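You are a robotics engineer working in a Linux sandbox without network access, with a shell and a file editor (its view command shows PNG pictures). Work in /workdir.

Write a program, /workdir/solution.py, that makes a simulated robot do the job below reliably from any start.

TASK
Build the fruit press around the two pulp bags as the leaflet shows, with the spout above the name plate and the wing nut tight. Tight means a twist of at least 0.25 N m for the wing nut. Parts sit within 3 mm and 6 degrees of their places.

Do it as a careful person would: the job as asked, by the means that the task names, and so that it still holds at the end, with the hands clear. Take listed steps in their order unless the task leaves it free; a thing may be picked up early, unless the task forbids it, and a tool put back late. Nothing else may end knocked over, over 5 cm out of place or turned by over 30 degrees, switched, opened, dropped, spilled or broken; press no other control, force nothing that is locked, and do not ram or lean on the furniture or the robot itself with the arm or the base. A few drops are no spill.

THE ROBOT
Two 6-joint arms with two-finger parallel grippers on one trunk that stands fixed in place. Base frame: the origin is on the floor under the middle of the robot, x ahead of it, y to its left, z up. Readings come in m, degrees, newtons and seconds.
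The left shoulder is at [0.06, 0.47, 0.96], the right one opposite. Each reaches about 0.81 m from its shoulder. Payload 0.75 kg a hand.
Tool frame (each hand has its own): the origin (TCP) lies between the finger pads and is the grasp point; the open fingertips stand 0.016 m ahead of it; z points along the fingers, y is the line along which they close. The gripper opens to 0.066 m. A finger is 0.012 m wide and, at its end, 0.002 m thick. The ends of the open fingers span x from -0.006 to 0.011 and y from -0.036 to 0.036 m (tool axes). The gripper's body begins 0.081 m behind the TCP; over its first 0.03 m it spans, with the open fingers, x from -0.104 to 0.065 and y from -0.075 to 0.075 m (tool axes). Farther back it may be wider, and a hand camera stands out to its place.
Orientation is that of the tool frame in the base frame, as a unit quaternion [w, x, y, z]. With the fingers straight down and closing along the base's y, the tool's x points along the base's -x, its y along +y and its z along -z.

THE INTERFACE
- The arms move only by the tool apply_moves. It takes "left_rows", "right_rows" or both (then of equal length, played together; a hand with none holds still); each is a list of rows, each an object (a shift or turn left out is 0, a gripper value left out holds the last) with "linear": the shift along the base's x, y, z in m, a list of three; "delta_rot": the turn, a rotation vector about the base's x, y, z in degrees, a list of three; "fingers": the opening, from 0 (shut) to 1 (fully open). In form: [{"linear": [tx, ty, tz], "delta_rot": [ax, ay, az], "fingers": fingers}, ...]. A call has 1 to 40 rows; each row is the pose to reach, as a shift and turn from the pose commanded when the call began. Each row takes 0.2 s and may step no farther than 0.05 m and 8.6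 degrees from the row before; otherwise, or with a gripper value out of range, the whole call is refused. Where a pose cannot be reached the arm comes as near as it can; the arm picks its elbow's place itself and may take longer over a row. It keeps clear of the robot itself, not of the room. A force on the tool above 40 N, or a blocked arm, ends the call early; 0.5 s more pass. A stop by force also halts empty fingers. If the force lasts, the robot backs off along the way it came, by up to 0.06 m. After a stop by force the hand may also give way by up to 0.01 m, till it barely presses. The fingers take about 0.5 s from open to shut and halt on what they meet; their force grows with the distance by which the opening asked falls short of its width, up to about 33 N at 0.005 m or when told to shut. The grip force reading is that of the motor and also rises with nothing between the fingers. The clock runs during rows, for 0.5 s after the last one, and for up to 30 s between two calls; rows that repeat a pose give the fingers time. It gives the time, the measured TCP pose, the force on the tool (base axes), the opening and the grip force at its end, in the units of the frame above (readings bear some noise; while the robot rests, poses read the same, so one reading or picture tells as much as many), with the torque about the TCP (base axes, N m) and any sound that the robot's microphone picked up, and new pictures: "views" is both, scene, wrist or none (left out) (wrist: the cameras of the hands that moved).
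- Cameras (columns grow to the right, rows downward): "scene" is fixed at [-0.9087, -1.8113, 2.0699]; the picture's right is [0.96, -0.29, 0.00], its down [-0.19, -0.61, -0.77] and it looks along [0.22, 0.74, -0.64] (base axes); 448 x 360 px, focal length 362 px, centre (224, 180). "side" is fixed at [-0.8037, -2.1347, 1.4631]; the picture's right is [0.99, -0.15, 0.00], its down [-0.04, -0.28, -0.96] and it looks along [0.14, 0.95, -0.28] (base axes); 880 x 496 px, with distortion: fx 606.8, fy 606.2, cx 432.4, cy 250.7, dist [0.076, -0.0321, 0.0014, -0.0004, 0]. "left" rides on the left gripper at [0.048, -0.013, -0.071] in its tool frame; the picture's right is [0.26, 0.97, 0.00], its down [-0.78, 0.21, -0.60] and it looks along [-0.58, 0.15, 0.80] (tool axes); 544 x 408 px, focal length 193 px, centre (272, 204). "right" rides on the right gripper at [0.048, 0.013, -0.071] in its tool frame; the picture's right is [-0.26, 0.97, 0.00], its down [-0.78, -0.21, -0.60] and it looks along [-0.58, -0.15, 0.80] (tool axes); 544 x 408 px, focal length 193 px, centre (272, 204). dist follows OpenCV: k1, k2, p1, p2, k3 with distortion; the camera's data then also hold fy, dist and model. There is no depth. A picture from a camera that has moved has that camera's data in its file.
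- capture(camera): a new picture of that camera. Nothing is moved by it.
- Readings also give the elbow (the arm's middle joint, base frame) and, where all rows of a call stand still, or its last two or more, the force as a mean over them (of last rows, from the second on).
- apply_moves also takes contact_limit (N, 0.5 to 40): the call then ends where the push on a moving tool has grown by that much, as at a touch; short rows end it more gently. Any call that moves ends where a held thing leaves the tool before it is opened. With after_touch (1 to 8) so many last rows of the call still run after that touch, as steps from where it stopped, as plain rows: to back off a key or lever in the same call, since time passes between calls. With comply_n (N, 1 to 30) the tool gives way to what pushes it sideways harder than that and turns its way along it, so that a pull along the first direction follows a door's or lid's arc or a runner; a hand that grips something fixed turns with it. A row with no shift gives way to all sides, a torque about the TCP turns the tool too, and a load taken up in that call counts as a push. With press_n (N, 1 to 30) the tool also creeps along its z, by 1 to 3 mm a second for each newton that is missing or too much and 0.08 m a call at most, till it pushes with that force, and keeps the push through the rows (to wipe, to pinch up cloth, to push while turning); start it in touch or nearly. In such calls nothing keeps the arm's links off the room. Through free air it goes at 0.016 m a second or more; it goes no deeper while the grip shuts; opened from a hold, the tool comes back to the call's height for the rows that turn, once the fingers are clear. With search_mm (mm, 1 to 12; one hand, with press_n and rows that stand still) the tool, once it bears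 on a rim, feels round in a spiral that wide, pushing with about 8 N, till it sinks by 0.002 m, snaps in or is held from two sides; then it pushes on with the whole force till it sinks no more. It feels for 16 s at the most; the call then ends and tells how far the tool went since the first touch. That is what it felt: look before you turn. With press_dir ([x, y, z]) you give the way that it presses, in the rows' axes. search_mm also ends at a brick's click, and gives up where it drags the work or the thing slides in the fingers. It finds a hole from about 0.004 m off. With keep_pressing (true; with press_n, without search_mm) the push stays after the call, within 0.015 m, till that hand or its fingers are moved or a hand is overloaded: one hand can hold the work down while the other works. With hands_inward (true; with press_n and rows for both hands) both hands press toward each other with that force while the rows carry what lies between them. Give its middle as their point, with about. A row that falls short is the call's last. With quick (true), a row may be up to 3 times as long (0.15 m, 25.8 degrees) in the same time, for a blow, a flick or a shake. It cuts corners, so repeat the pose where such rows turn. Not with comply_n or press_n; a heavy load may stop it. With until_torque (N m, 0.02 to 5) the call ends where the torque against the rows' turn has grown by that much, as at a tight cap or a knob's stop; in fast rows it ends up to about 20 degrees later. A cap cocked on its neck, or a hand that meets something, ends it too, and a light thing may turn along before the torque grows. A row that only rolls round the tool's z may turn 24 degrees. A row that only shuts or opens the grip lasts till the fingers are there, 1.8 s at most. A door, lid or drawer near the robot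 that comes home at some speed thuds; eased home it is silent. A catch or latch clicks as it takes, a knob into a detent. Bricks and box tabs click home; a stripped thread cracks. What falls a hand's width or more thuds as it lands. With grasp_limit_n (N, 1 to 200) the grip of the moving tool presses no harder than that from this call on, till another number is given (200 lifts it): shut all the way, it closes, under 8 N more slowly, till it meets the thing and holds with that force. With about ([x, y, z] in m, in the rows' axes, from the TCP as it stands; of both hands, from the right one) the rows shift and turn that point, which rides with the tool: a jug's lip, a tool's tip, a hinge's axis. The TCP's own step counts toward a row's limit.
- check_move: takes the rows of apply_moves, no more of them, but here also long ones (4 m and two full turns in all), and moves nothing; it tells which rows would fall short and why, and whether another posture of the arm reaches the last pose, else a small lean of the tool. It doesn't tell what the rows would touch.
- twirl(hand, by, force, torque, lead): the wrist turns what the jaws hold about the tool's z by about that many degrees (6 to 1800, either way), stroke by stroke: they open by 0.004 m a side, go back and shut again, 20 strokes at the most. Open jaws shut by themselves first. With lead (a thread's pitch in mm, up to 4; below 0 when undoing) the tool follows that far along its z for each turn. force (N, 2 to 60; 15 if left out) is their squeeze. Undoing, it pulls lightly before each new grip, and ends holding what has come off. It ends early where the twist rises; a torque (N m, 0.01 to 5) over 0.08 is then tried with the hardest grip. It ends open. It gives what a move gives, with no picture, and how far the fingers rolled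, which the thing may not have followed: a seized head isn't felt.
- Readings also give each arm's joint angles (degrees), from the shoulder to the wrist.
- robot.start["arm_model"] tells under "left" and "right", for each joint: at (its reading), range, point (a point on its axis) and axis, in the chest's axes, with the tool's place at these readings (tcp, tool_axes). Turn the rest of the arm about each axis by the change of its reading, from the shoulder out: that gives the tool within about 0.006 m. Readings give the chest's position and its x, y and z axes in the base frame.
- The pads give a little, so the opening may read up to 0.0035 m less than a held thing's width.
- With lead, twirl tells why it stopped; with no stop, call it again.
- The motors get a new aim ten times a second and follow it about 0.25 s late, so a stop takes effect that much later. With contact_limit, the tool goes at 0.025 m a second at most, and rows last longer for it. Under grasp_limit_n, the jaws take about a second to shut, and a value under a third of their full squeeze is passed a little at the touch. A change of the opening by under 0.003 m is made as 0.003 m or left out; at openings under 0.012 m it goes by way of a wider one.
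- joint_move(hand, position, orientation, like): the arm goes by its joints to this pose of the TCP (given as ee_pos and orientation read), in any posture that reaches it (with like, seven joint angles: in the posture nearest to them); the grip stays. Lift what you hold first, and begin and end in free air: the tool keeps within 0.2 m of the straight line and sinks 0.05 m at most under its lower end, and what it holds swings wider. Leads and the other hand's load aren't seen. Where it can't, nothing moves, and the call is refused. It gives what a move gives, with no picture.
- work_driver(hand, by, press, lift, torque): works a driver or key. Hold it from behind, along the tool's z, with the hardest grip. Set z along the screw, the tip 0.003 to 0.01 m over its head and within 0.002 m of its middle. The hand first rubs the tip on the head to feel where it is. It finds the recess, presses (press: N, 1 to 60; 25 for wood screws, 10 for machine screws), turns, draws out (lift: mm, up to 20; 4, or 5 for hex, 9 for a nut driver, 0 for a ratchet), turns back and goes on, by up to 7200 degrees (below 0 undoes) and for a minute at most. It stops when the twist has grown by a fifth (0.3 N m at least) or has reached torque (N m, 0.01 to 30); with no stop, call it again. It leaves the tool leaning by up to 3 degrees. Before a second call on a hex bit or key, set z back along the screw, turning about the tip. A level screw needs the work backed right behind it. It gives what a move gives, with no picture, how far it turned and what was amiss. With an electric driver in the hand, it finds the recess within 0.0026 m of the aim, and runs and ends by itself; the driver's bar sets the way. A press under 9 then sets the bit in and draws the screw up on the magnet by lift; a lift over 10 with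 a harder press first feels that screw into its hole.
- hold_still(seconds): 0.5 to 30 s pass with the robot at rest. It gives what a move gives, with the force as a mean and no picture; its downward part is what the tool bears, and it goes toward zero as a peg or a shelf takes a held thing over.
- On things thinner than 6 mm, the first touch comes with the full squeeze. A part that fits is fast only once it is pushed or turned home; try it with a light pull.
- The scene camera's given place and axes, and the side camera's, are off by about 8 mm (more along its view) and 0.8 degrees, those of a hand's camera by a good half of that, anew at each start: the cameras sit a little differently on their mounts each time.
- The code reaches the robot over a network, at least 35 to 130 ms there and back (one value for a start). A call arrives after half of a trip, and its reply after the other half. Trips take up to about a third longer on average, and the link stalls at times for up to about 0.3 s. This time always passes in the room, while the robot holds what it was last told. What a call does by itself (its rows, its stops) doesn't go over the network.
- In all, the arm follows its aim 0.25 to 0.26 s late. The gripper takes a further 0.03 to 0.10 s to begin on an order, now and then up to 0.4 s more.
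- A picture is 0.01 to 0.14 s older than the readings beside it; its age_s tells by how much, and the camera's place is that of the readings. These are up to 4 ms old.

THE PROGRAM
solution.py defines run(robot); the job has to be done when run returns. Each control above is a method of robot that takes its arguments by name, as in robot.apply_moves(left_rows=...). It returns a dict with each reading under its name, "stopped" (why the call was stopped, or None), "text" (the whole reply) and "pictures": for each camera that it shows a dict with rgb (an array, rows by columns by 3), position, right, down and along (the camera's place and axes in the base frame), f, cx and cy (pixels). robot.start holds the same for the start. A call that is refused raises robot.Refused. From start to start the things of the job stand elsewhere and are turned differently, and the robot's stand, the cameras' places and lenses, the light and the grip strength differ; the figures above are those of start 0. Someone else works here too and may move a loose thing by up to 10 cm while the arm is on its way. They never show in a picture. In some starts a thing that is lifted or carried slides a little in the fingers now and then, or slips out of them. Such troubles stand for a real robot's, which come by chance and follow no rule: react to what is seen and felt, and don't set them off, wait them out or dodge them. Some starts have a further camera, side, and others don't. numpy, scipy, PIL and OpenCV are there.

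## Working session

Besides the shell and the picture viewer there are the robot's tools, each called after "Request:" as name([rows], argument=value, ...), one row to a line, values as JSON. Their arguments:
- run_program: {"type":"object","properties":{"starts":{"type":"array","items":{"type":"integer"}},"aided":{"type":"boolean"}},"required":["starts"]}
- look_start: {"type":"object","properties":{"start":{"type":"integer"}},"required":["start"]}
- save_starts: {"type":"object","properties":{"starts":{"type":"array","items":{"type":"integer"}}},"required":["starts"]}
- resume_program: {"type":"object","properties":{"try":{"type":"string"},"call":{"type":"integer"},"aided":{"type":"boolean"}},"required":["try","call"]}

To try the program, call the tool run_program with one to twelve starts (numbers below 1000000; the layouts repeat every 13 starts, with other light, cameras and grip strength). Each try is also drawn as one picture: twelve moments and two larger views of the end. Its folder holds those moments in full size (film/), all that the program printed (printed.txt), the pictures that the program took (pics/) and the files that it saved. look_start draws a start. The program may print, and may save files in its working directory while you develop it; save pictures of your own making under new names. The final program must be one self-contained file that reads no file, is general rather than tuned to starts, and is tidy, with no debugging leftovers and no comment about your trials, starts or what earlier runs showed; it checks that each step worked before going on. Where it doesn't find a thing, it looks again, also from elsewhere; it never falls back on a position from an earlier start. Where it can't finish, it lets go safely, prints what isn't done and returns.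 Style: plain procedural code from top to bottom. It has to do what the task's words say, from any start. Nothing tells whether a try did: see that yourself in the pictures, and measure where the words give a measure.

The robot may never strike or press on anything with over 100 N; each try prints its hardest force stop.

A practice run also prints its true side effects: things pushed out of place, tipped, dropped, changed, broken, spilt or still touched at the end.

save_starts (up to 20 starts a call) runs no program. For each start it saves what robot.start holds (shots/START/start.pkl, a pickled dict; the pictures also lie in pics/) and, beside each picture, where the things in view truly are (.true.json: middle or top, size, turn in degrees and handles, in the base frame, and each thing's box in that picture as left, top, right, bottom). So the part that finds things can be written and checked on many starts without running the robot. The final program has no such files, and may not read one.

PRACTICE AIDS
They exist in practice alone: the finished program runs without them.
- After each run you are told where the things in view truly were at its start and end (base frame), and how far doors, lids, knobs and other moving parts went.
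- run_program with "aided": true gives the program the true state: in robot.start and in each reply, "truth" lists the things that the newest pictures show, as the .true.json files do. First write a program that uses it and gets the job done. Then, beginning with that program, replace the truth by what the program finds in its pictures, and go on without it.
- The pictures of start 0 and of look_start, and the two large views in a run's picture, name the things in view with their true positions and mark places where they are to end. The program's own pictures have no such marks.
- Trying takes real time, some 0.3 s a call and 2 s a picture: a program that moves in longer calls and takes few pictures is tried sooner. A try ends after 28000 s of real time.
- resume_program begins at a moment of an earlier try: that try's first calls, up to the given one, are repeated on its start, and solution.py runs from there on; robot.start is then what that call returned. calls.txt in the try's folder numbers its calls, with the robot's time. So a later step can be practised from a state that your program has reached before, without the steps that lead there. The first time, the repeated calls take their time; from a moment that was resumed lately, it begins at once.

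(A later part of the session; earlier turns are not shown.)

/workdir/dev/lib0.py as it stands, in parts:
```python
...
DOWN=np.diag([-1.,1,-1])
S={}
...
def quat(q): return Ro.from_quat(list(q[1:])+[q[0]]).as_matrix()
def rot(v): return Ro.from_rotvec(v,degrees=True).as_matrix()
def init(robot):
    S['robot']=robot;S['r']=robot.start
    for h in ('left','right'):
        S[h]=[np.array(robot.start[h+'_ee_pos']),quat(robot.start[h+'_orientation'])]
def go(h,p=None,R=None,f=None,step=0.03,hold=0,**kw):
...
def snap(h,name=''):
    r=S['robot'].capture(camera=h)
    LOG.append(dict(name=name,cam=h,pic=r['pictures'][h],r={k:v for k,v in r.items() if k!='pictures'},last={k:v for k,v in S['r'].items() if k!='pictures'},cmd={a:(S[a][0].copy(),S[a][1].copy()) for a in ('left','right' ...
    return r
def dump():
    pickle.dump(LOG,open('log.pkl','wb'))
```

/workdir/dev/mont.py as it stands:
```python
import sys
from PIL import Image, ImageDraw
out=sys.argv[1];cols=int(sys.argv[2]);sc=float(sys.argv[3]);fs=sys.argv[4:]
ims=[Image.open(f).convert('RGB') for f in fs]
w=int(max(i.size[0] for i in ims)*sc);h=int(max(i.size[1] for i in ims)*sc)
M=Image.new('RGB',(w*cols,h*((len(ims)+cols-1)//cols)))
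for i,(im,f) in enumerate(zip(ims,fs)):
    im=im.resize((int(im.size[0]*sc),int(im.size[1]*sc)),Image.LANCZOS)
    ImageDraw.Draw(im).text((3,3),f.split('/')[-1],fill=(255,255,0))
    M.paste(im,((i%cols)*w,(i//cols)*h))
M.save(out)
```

View /workdir/pics/a.png

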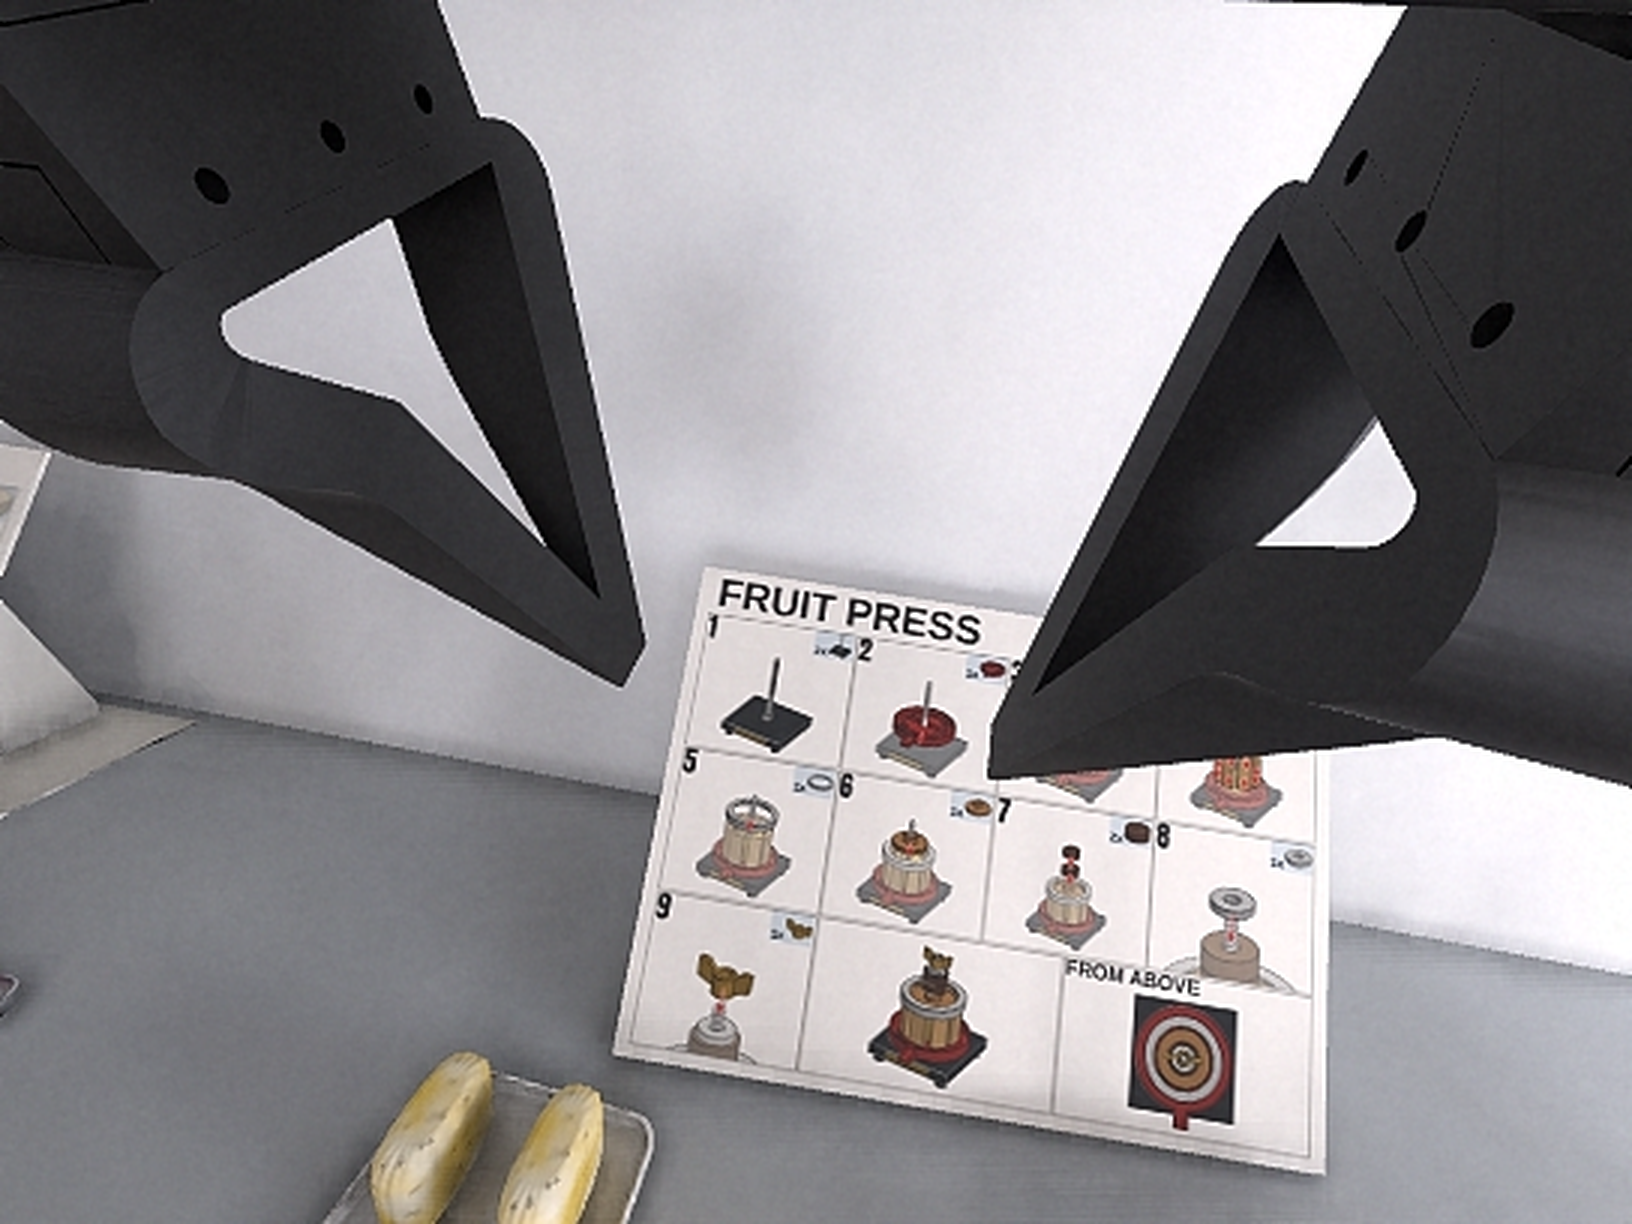

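View /workdir/pics/b.png

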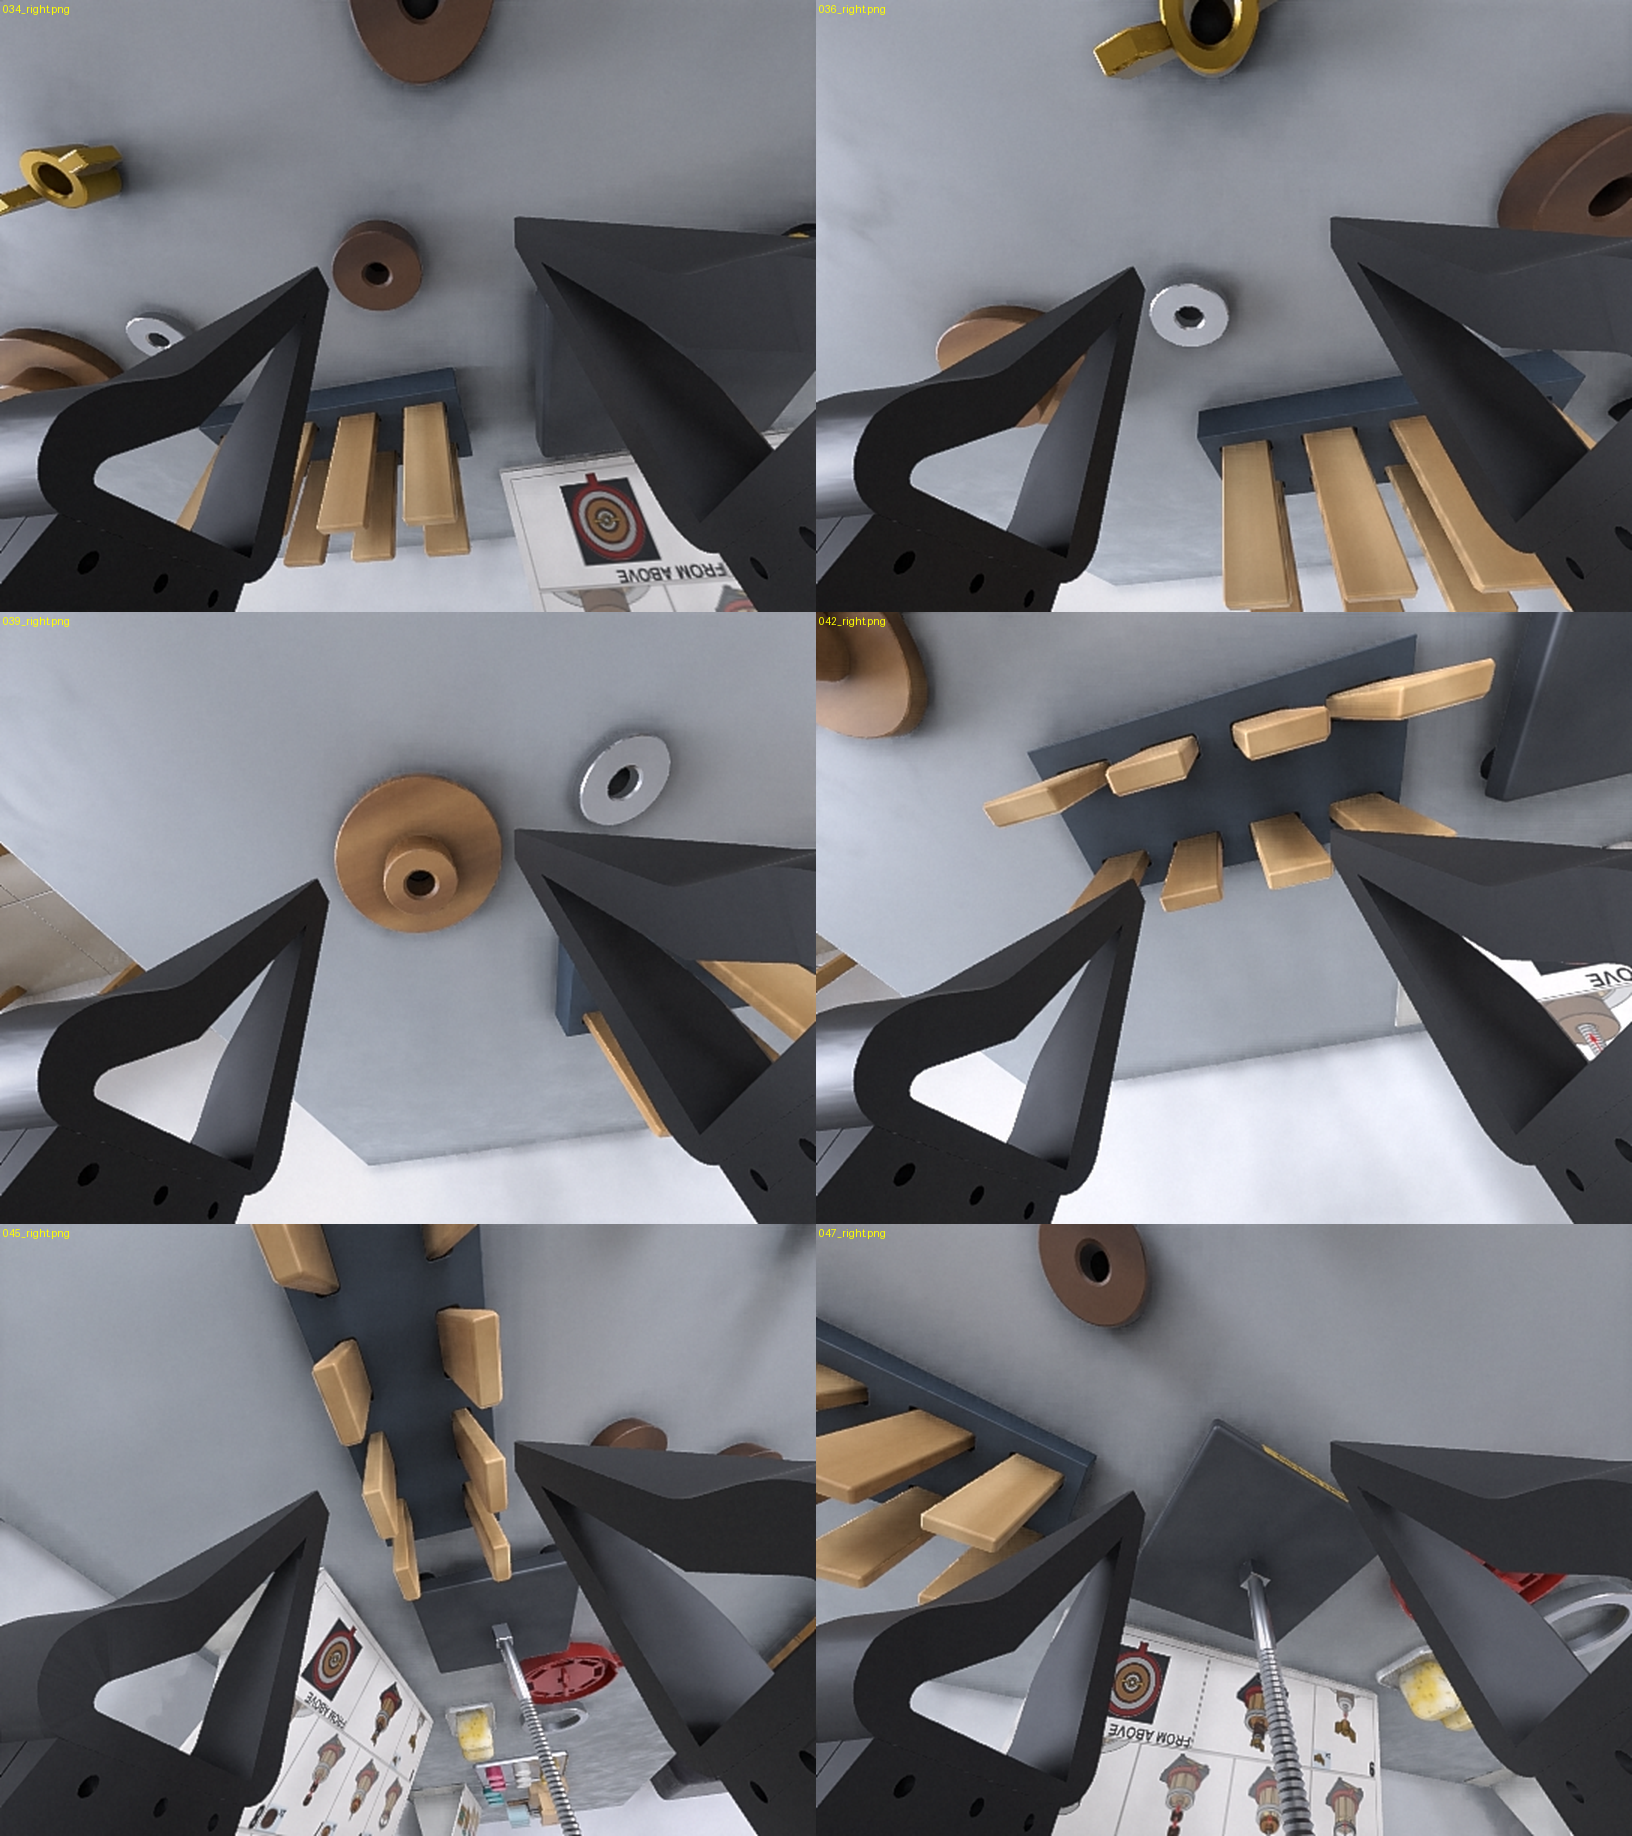

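```bash
cd /workdir; cat >> dev/lib0.py <<'E'
SIDE={'left':-1,'right':1}
L1,L2,L3,BEND=0.30586,0.3,0.1997,11.227
LO=np.array([-175,-104,2,-175,-105,-175.]);HI=np.array([175,70,178,175,126,175.])
def rz(a): return rot([0,0,a])
def ry(a): return rot([0,a,0])
def shoulder(h): return np.array([.06,-.47*SIDE[h],.96])
def fk(h,q):
    s=SIDE[h];A=rz(s*q[0]);B=A@ry(q[1]+q[2]);R=B@rz(s*q[3])@ry(q[4])@rz(s*q[5])
    return shoulder(h)+L1*(A@ry(q[1]+BEND))[:,2]+L2*B[:,2]+L3*R[:,2],R
def ik(h,p,R):
    s=SIDE[h];w=np.array(p)-L3*R[:,2]-shoulder(h);d=np.linalg.norm(w)
    if d>L1+L2: return None
    a=np.degrees(np.arctan2(w[1],w[0]));e=np.arccos((d*d-L1*L1-L2*L2)/(2*L1*L2))
    up=np.arctan2(np.hypot(w[0],w[1]),w[2])-np.arctan2(L2*np.sin(e),L1+L2*np.cos(e))
    q1=np.degrees(up)-BEND;q2=np.degrees(e)+BEND
    M=(rz(a)@ry(q1+q2)).T@R
    return np.array([s*a,q1,q2,s*np.degrees(np.arctan2(M[1,2],M[0,2])),np.degrees(np.arccos(np.clip(M[2,2],-1,1))),s*np.degrees(np.arctan2(M[2,1],-M[2,0]))])
def pose(head,tilt,roll=0): return rz(head)@ry(-tilt)@DOWN@rz(roll)
def head(h,p): 
    d=np.array(p)[:2]-shoulder(h)[:2];return np.degrees(np.arctan2(d[1],d[0]))
def g(h,p,tilt=0,roll=0,hd=None,**kw):
    R=pose(head(h,p) if hd is None else hd,tilt,roll)
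    q=ik(h,p,R)
    if q is None or (q<LO).any() or (q>HI).any() or q[2]<20: print('UNREACH',h,p,tilt,roll,q);return None
    if 'robot' not in S: return
    return go(h,p,R,**kw)
E
cat > dev/e2.py <<'E'
def seq(snap):
    g('right',[.6,-.3,1.05],45)
    g('right',[.755,-.15,1.0],80); snap('right','leaf')
    g('right',[.755,-.15,0.93],80); snap('right','leaf')
    g('right',[.6,-.3,1.05],45)
    g('right',[.4,-.35,1.05],0)
    g('left',[.50,.13,.88],0); snap('left','pan')
    g('left',[.51,.11,.81],0); snap('left','pan')
    g('left',[.47,.14,.81],0); snap('left','pan')
    g('left',[.47,.14,.82],45); snap('left','pan')
    g('left',[.45,.14,.82],0,-50); snap('left','pan')
    g('left',[.52,.31,.82],0); snap('left','hoop')
    g('left',[.48,.32,.82],45); snap('left','hoop')
    g('left',[.6,.28,.84],0); snap('left','bags')
    g('left',[.66,.26,.85],20); snap('left','bags')
    g('left',[.62,.27,.83],50); snap('left','bags')
    g('left',[.4,.3,1.05],0)
    g('left',[.33,.05,1.0],0,hd=0)
    g('right',[.35,-.15,1.10],85,hd=90); snap('right','grip')
    g('left',[.33,.05,1.0],0,hd=-90); snap('right','grip')
    g('left',[.33,.05,1.0],0,hd=-90,f=0); snap('right','grip')
    g('left',[.33,.05,1.0],0,hd=0,f=1)
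    g('left',[.33,.05,1.0],0,hd=90,f=1); snap('right','grip')
    g('left',[.35,.3,1.05],0)
    g('right',[.45,-.2,.95],45)
    g('right',[.53,-.11,.83],45); snap('right','base')
    g('right',[.578,-.07,.81],45); snap('right','base')
    g('right',[.578,-.07,.81],45,f=0,hold=4); snap('right','base')
    for i in range(1,8):
        r=g('right',[.578-.015*i,-.07,.81],45,step=.005)
        if r and r['stopped']: print(r['text']);break
    snap('right','base')
    if r: go('right',f=1,hold=4)
def run(robot):
    init(robot)
    seq(snap)
    go('right',S['right'][0]+[-.05,-.05,.05])
    dump()
E
cat dev/lib0.py dev/e2.py > solution.py; python3 -c "
from solution import *
print(fk('left',[41.33, 10.82, 83.75, 0.06, 86.56, 41.12]),ik('left',*fk('left',[41.33, 10.82, 83.75, 10.06, 86.56, 41.12])))
seq(lambda *a:0)"
```

```text
(array([0.3677, 0.1991, 1.0199]), array([[-0.9999,  0.0037, -0.0155],
       [ 0.0035,  0.9999,  0.0122],
       [ 0.0155,  0.0122, -0.9998]])) [41.33 10.82 83.75 10.06 86.56 41.12]
UNREACH right [0.755, -0.15, 1.0] 80 0 [  24.7228   52.6223   48.9391 -180.        1.5614  180.    ]
UNREACH right [0.755, -0.15, 0.93] 80 0 [  24.7228   58.2743   51.69   -180.        9.9643  180.    ]
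UNREACH left [0.47, 0.14, 0.82] 45 0 [  38.8298   28.7294  112.3006 -180.        6.03   -180.    ]
UNREACH left [0.48, 0.32, 0.82] 45 0 [  19.6538   19.695   130.8328 -180.       15.5278 -180.    ]
UNREACH left [0.62, 0.27, 0.83] 50 0 [  19.6538   36.3049   97.6282 -180.        3.9332  180.    ]
UNREACH right [0.473, -0.07, 0.81] 45 0 [  44.0839   36.2017   99.7722 -180.        0.9739 -180.    ]
```

```bash
cd /workdir; python3 - <<'E'
s=open('dev/lib0.py').read()
s=s.replace("""    return np.array([s*a,q1,q2,s*np.degrees(np.arctan2(M[1,2],M[0,2])),np.degrees(np.arccos(np.clip(M[2,2],-1,1))),s*np.degrees(np.arctan2(M[2,1],-M[2,0]))])""",
"""    k=1 if M[0,2]>=0 else -1
    return np.array([s*a,q1,q2,s*np.degrees(np.arctan2(k*M[1,2],k*M[0,2])),k*np.degrees(np.arccos(np.clip(M[2,2],-1,1))),s*np.degrees(np.arctan2(k*M[2,1],-k*M[2,0]))])""")
open('dev/lib0.py','w').write(s)
s=open('dev/e2.py').read()
s=s.replace("[.47,.14,.82],45","[.47,.14,.82],35").replace("[.48,.32,.82],45","[.48,.32,.82],20").replace("[.62,.27,.83],50","[.62,.27,.83],40").replace(".81],45",".81],35").replace(".83],45",".83],35")
open('dev/e2.py','w').write(s)
E
cat dev/lib0.py dev/e2.py > solution.py; python3 -c "
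from solution import *
seq(lambda *a:0)"
```

```text
(no output)
```

Request:
run_program(starts=[1], aided=true)

```text
start 1: the program ran to its end; ended at 73 s after 56 calls; force stops 0; side effects: none; picture: runs/003_start1/film.png
truly, at the start (base frame, m): press base middle [0.578, -0.07, 0.851], turned -91.0 degrees; juice pan middle [0.482, 0.125, 0.763], turned -85.0 degrees; pulp bag middle [0.646, 0.23, 0.781], turned -3.0 degrees; pulp bag middle [0.649, 0.29, 0.781], turned -3.0 degrees; basket stave middle [0.583, -0.232, 0.798], turned -91.0 degrees; basket stave middle [0.581, -0.284, 0.798], turned -91.0 degrees; basket stave middle [0.58, -0.336, 0.798], turned -91.0 degrees; basket stave middle [0.579, -0.388, 0.798], turned -91.0 degrees; basket stave middle [0.638, -0.233, 0.798], turned -91.0 degrees; basket stave middle [0.637, -0.285, 0.798], turned -91.0 degrees; basket stave middle [0.636, -0.337, 0.798], turned -91.0 degrees; basket stave middle [0.635, -0.389, 0.798], turned -91.0 degrees; basket hoop middle [0.499, 0.311, 0.758], turned -76.0 degrees; pressing plate middle [0.489, -0.489, 0.765], turned -83.0 degrees; spacer block middle [0.369, -0.181, 0.759], turned -90.0 degrees; spacer block middle [0.465, -0.229, 0.759], turned -84.0 degrees
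truly, at the end (base frame, m): press base middle [0.578, -0.07, 0.851], turned -91.0 degrees; juice pan middle [0.482, 0.125, 0.763], turned -85.0 degrees; pulp bag middle [0.646, 0.23, 0.781], turned -3.0 degrees; pulp bag middle [0.65, 0.29, 0.781], turned -3.0 degrees; basket stave middle [0.583, -0.232, 0.798], turned -91.0 degrees; basket stave middle [0.581, -0.284, 0.798], turned -91.0 degrees; basket stave middle [0.58, -0.336, 0.798], turned -91.0 degrees; basket stave middle [0.579, -0.388, 0.798], turned -91.0 degrees; basket stave middle [0.638, -0.233, 0.798], turned -91.0 degrees; basket stave middle [0.637, -0.285, 0.798], turned -91.0 degrees; basket stave middle [0.636, -0.337, 0.798], turned -91.0 degrees; basket stave middle [0.635, -0.389, 0.798], turned -91.0 degrees; basket hoop middle [0.499, 0.311, 0.758], turned -76.0 degrees; pressing plate middle [0.489, -0.489, 0.765], turned -83.0 degrees; spacer block middle [0.369, -0.181, 0.759], turned -90.0 degrees; spacer block middle [0.465, -0.229, 0.759], turned -84.0 degrees
6] F [3.9, -4.4, 1.8] [0.03, -0.11, 0.09] op 0.0655 0.1 None [29.8, -3.8, 0.0, 95.7, 1.2, 88.5, -0.4] t 51.7
right [ 0.45 -0.2   0.95] err [-26.1 -26.6  71.4] [-3.406   5.1066 -0.6385] F [-4.1, -3.9, -2.3] [0.04, -0.05, 0.11] op 0.0661 0.0 None [33.7, -6.5, 0.0, 113.5, 0.5, 34.0, -0.7] t 54.5
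right [ 0.53 -0.11  0.83] err [-28.1 -28.2  69.7] [-3.9533  4.9023 -0.9439] F [-5.7, -4.7, 0.2] [0.04, 0.03, 0.07] op 0.0661 0.0 None [37.1, 26.1, 0.0, 89.2, -0.8, 36.0, 0.9] t 56.3
right [ 0.578 -0.07   0.81 ] err [-26.7 -28.7  67.3] [-4.0306  4.9866 -1.0538] F [-7.2, -6.2, 0.4] [0.03, -0.05, -0.03] op 0.0661 0.0 None [37.2, 39.8, 0.0, 69.7, -0.7, 42.0, 0.9] t 57.6
right [ 0.578 -0.07   0.81 ] err [-25.9 -27.9  67.7] [-3.8906  4.9168 -1.0319] F [-4.5, -4.2, 0.8] [-0.05, 0.03, -0.02] op 0.0 26.0 None [37.2, 39.9, 0.0, 69.4, -0.7, 42.1, 0.9] t 59.6
right [ 0.563 -0.07   0.81 ] err [-23.1 -27.7  58.2] [-4.3945  5.2703 -1.1696] F [8.3, 6.5, -1.7] [-0.09, 0.04, 0.03] op 0.0 25.6 None [38.0, 39.0, 0.0, 72.8, -0.9, 40.2, 1.1] t 61.1
right [ 0.548 -0.07   0.81 ] err [-23.6 -26.5  58.2] [-4.4905  5.2256 -1.006 ] F [8.4, 6.5, -2.2] [-0.07, 0.07, 0.08] op 0.0 25.8 None [39.0, 36.7, 0.0, 76.9, -0.9, 38.3, 1.2] t 62.6
right [ 0.533 -0.07   0.81 ] err [-23.3 -26.9  59.1] [-4.4945  5.1289 -1.128 ] F [8.1, 5.2, -1.3] [-0.06, 0.09, 0.01] op 0.0 25.7 None [39.8, 34.4, 0.0, 81.0, -0.8, 36.4, 1.2] t 64.0
right [ 0.518 -0.07   0.81 ] err [-23.6 -26.5  60.9] [-4.7339  5.145  -1.0494] F [6.6, 5.3, -2.0] [0.06, -0.02, 0.01] op 0.0 26.0 None [40.9, 32.3, 0.0, 84.3, -0.9, 35.4, 1.2] t 65.2
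right [ 0.503 -0.07   0.81 ] err [-22.9 -27.6  61.8] [-4.6146  5.328  -1.1506] F [7.2, 5.3, -0.8] [-0.06, 0.06, -0.08] op 0.0 25.9 None [41.7, 30.3, 0.0, 87.6, -0.5, 34.2, 1.1] t 66.6
right [ 0.488 -0.07   0.81 ] err [-22.9 -26.7  62.1] [-4.6029  4.8048 -0.9275] F [6.5, 4.7, -1.1] [-0.07, 0.07, 0.03] op 0.0 26.5 None [42.8, 28.4, 0.0, 91.1, -0.9, 32.2, 1.3] t 68.0
right [ 0.473 -0.07   0.81 ] err [-22.8 -26.6  62.6] [-5.1628  4.9186 -0.8929] F [7.2, 5.2, -1.0] [-0.05, 0.08, 0.1] op 0.0 25.4 None [44.0, 26.7, 0.0, 93.8, -1.4, 31.6, 1.7] t 69.5
right [ 0.473 -0.07   0.81 ] err [-23.1 -26.8  63.3] [-5.0904  4.8307 -1.0073] F [4.7, 3.8, -1.8] [-0.03, 0.0, 0.05] op 0.0661 0.1 None [44.0, 26.6, 0.0, 93.8, -1.4, 31.6, 1.8] t 71.6
right [ 0.423 -0.12   0.86 ] err [-22.6 -22.4  67.5] [-4.3526  4.4654 -0.8302] F [3.4, 5.0, -1.7] [0.07, -0.08, -0.06] op 0.0661 0.1 None [44.1, 10.3, 0.0, 107.9, -0.8, 33.0, 1.3] t 72.8
```

```bash
cd /workdir; head -24 runs/003_start1/printed.txt | sed -e 's/F \[.*op/op/' | cut -c1-220; cd runs/003_start1/pics; ls *.png | tr '\n' ' '; python3 - <<'E'
from PIL import Image
import glob
f=sorted(glob.glob('*_right.png'))[1]
Image.open(f).rotate(180).crop((40,100,520,408)).resize((1440,924),Image.LANCZOS).save('/workdir/pics/a.png')
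E
python3 /workdir/dev/mont.py /workdir/pics/b.png 3 1 $(ls *_left.png | tail -n +3)
```

```text
right [ 0.6  -0.3   1.05] err [-4.7  0.7 -7.2] [0.0559 1.2756 0.5566] op 0.0661 0.0 None [17.4, 13.5, 0.0, 86.3, 1.3, 36.5, -1.1] t 2.4
right [ 0.755 -0.15   1.   ] err [-24.2 -26.9  -5.6] [-2.3258  6.5368 -1.0105] op 0.0661 0.0 None [23.5, 44.2, 0.0, 61.4, 15.9, 1.4, -15.5] t 4.5
right [ 0.755 -0.15   0.93 ] err [-23.7 -26.2  62.1] [-2.3258  6.5368 -1.0105] op 0.0661 0.1 None [23.5, 44.6, 0.0, 61.2, 19.1, 1.2, -18.6] t 5.3
right [ 0.6  -0.3   1.05] err [-21.5 -18.8  57. ] [-1.7963  6.9815 -0.6821] op 0.0661 0.1 None [16.0, 11.6, 0.0, 74.1, 0.8, 56.6, -0.9] t 7.9
right [ 0.4  -0.35  1.05] err [-18.3 -21.6  74.9] [-2.2272  4.8531 -1.1182] op 0.0661 0.1 None [17.4, 0.4, 0.0, 77.2, -0.7, 107.7, -1.1] t 9.9
left [0.5  0.13 0.88] err [-4.4  4.   1.4] [-0.1695  1.6325  0.7155] op 0.0661 0.1 None [37.3, 46.2, 0.0, 52.3, 1.1, 82.9, 0.0] t 12.5
left [0.51 0.11 0.81] err [-2.9  5.6 -0.8] [-0.3777  1.3472  0.5936] op 0.0661 0.1 None [38.0, 55.9, 0.0, 47.5, 1.2, 77.4, -0.4] t 14.0
left [0.47 0.14 0.81] err [-1.6  5.5 -8. ] [0.031  1.8121 0.7636] op 0.0661 0.2 None [38.0, 45.3, 0.0, 69.7, 1.2, 66.6, -0.6] t 15.1
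left [0.47 0.14 0.82] err [-3.8  3.9 -6.1] [-0.0545  1.9557 -0.4838] op 0.0661 0.1 None [38.1, 29.3, 0.0, 105.7, 8.9, 11.7, -9.1] t 16.9
left [0.45 0.14 0.82] err [-6.   2.9  1.9] [-0.1142 -0.0098 -0.7026] op 0.0661 0.1 None [40.4, 39.1, 0.0, 77.3, 0.2, 63.5, 49.4] t 19.6
left [0.52 0.31 0.82] err [-5.7  1.9 -5.7] [-0.656   1.6222  0.292 ] op 0.0661 0.0 None [18.7, 36.6, 0.0, 83.8, 1.3, 61.0, -0.8] t 21.6
left [0.48 0.32 0.82] err [-3.1  3.4 -1.4] [-0.6547  1.7623 -0.1715] op 0.0661 0.1 None [18.7, 21.3, 0.0, 113.2, 3.3, 27.1, -3.7] t 22.9
left [0.6  0.28 0.84] err [-5.5  3.5 -0.6] [-0.9756  1.097  -0.1998] op 0.0661 0.1 None [18.8, 52.5, 0.0, 48.4, 1.3, 80.0, -1.0] t 24.7
left [0.66 0.26 0.85] err [ -7.3   2.1 -14.1] [-0.5601  2.584  -0.298 ] op 0.0661 0.1 None [18.8, 52.9, 0.0, 50.1, 1.9, 59.4, -1.3] t 26.0
left [0.62 0.27 0.83] err [-1.6  4.4 -3.9] [-0.2525  1.2593 -0.6112] op 0.0661 0.0 None [18.8, 37.0, 0.0, 90.4, 6.3, 13.9, -6.9] t 27.3
left [0.4  0.3  1.05] err [ 0.7  2.7 -3.4] [-0.5237  1.7722 -0.0341] op 0.0661 0.0 None [25.5, 4.9, 0.0, 86.6, 1.3, 90.0, -1.2] t 30.1
left [0.33 0.05 1.  ] err [-2.4  1.8  0.8] [-0.1146  0.2292 -0.4584] op 0.0661 0.1 None [57.3, 28.8, 0.0, 60.0, 0.2, 91.2, 56.8] t 32.5
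right [ 0.35 -0.15  1.1 ] err [-20.1 -25.4  77.2] [-5.3886  0.6972 -1.1209] op 0.0661 0.1 None [20.2, -13.3, 0.0, 113.4, 82.8, 67.5, -96.0] t 36.3
left [0.33 0.05 1.  ] err [-3.1  1.5  1.5] [0.3241 1.9448 0.4862] op 0.0661 0.1 None [56.9, 30.0, 0.0, 57.9, 1.5, 93.5, -32.7] t 39.6
left [0.33 0.05 1.  ] err [-1.4 -0.2  1.6] [ 0.1621  1.7828 -0.    ] op 0.0 25.6 None [56.9, 30.4, 0.0, 57.2, 1.4, 93.6, -33.1] t 40.9
left [0.33 0.05 1.  ] err [ 2.   1.4 -6.5] [ 0.5729  0.4584 -0.1146] op 0.0655 0.0 None [57.0, 30.1, 0.0, 59.2, 0.1, 91.5, 56.8] t 44.2
left [0.33 0.05 1.  ] err [0.1 3.  1.5] [ 1.9448 -0.4862 -0.4862] op 0.0655 0.1 None [57.6, 30.0, 0.0, 57.9, -1.4, 93.3, 147.0] t 47.4
left [0.35 0.3  1.05] err [ 1.3 -1.7  3.6] [-0.8148  0.9334  0.2506] op 0.0655 0.1 None [29.8, -3.8, 0.0, 95.7, 1.2, 88.5, -0.4] t 51.7
right [ 0.45 -0.2   0.95] err [-26.1 -26.6  71.4] [-3.406   5.1066 -0.6385] op 0.0661 0.0 None [33.7, -6.5, 0.0, 113.5, 0.5, 34.0, -0.7] t 54.5
000_left.png 000_right.png 000_scene.png 000_side.png 003_right.png 006_right.png 011_left.png 013_left.png 015_left.png 017_left.png 020_left.png 022_left.png 024_left.png 027_left.png 029_left.png 031_left.png 037_right.png 039_right.png 041_right.png 045_right.png 050_right.png 053_right.png 055_right.png 065_right.png 
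```

View /workdir/pics/a.png

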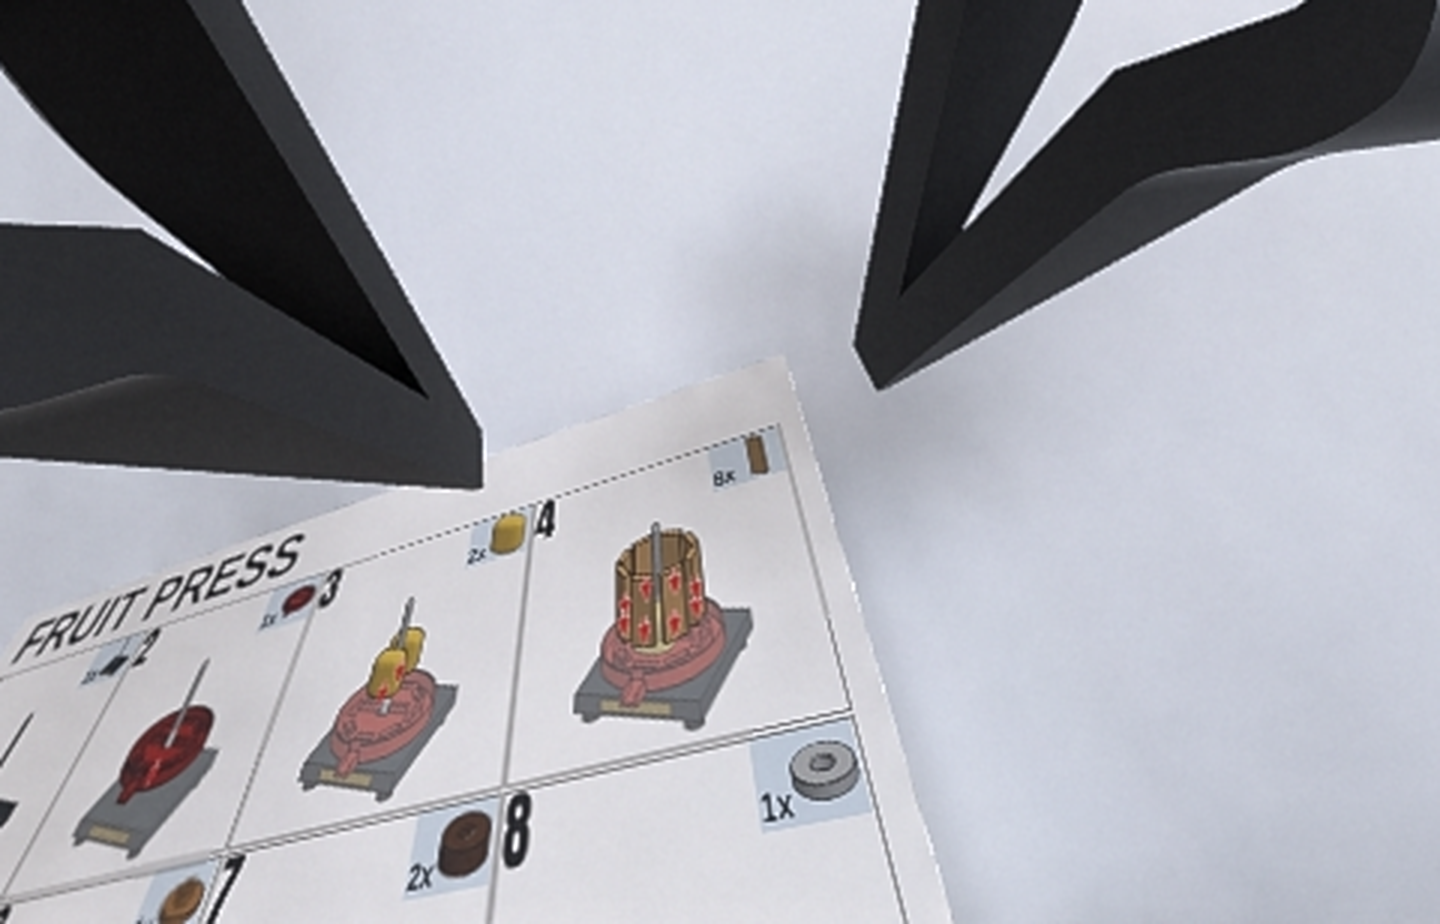

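View /workdir/pics/b.png

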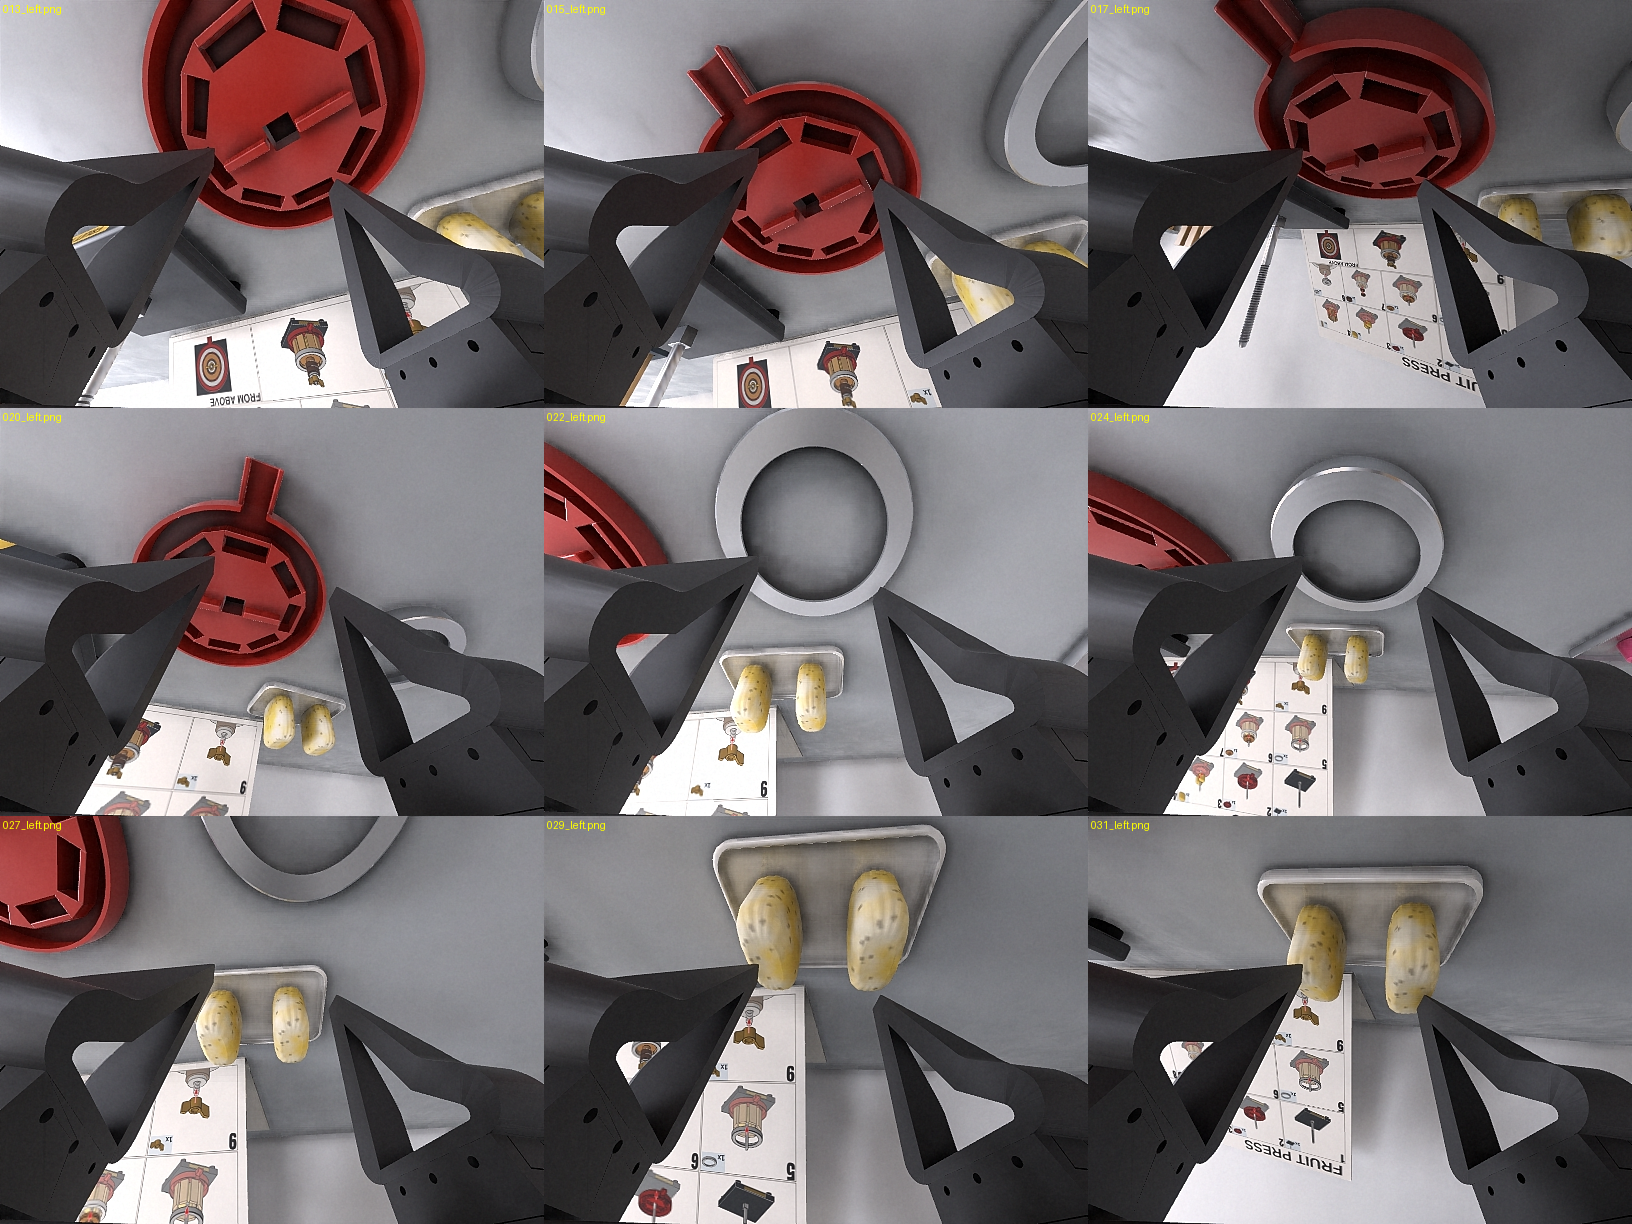

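```bash
cd /workdir/runs/003_start1/pics; python3 /workdir/dev/mont.py /workdir/pics/b.png 3 1 037_right.png 039_right.png 041_right.png 045_right.png 050_right.png 053_right.png
```

```text
(no output)
```

View /workdir/pics/b.png

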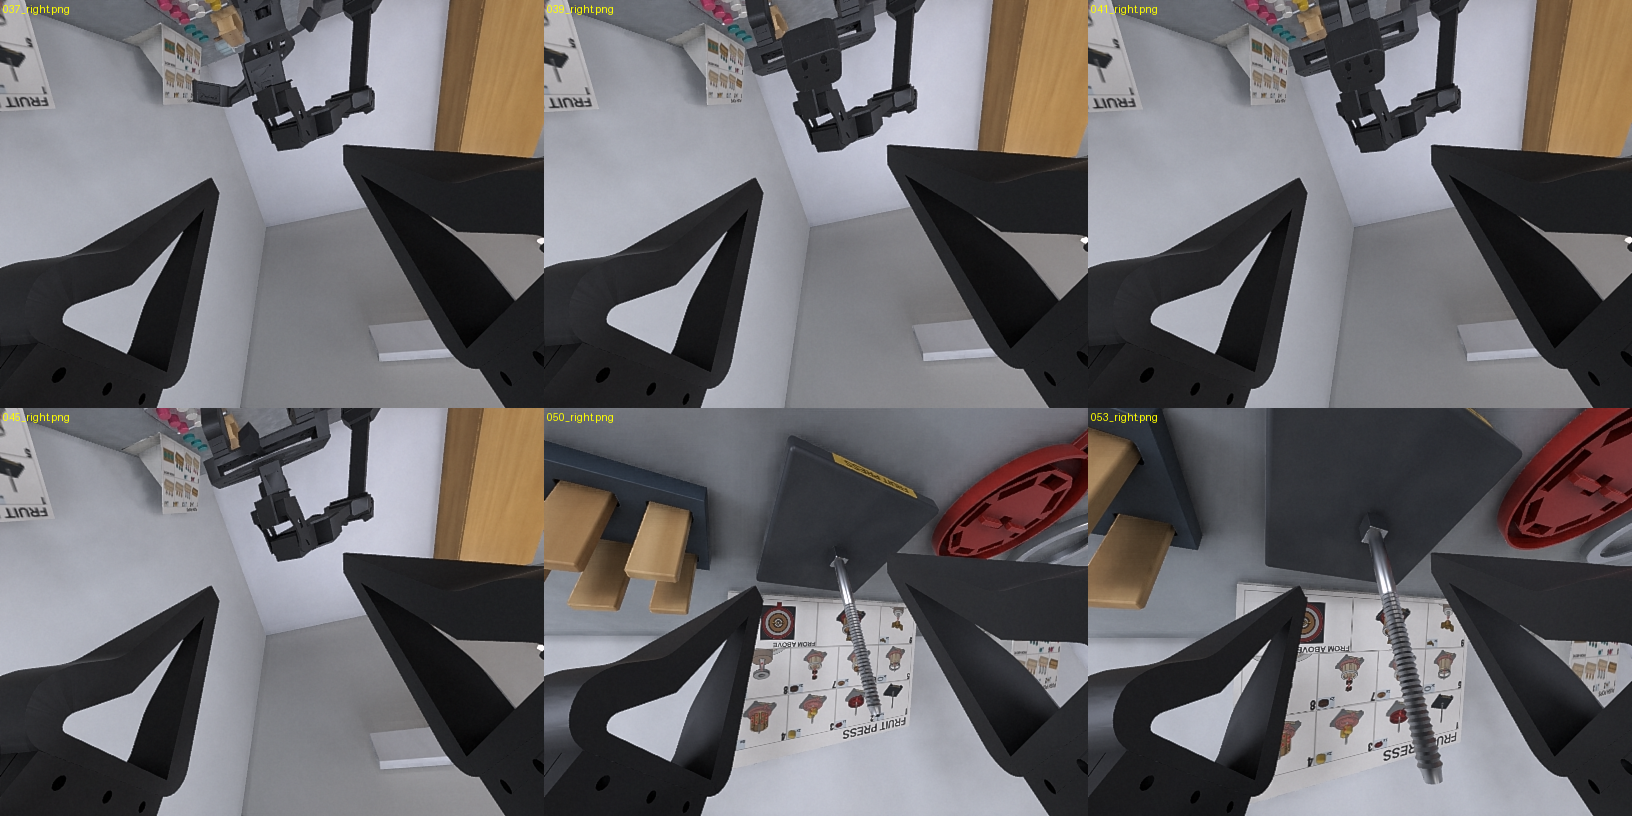

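```bash
cd /workdir; cat > dev/e3.py <<'E'
def qm(h):
    r=S['r'];return ik(h,np.array(r[h+'_ee_pos']),quat(r[h+'_orientation']))
def run(robot):
    init(robot)
    h='right'
    g(h,[.42,-.25,.95],0)
    print(robot.check_move(right_rows=[{'linear':[0,0,.01]}])['text'])
    print(robot.check_move(right_rows=[{'linear':[0.3,0,.01]}]))
    qc=ik(h,*S[h])
    for t in (.5,.5,1,2,4,8,16):
        S['r']=robot.hold_still(seconds=t);print('HOLD',S['r']['time'],qm(h)-qc,(S['r'][h+'_ee_pos']-S[h][0])*1000,S['r'][h+'_force'])
    q0=qc.copy()
    for d in list(np.arange(.25,2.6,.25))+list(np.arange(2.25,-2.6,-.25))+list(np.arange(-2.25,.1,.25)):
        qc=q0+d*np.array([1,1,-1,1,1,1])
        go(h,*fk(h,qc));print('STEP',d,np.round(qm(h)-q0,2))
    g('right',[.45,-.2,.95],35)
    g('right',[.53,-.11,.83],35); snap('right','base')
    g('right',[.578,-.07,.81],35); snap('right','base')
    g('right',[.578,-.07,.81],35,f=0,hold=4); snap('right','base')
    for i in range(1,8):
        r=g('right',[.578-.015*i,-.07,.81],35,step=.005,contact_limit=25)
        if r and r['stopped']: print(r['text']);break
    snap('right','base')
    go('right',f=1,hold=4)
    go('right',S['right'][0]+[-.05,-.05,.05])
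    dump()
E
cat dev/lib0.py dev/e3.py > solution.py
```

```text
(no output)
```

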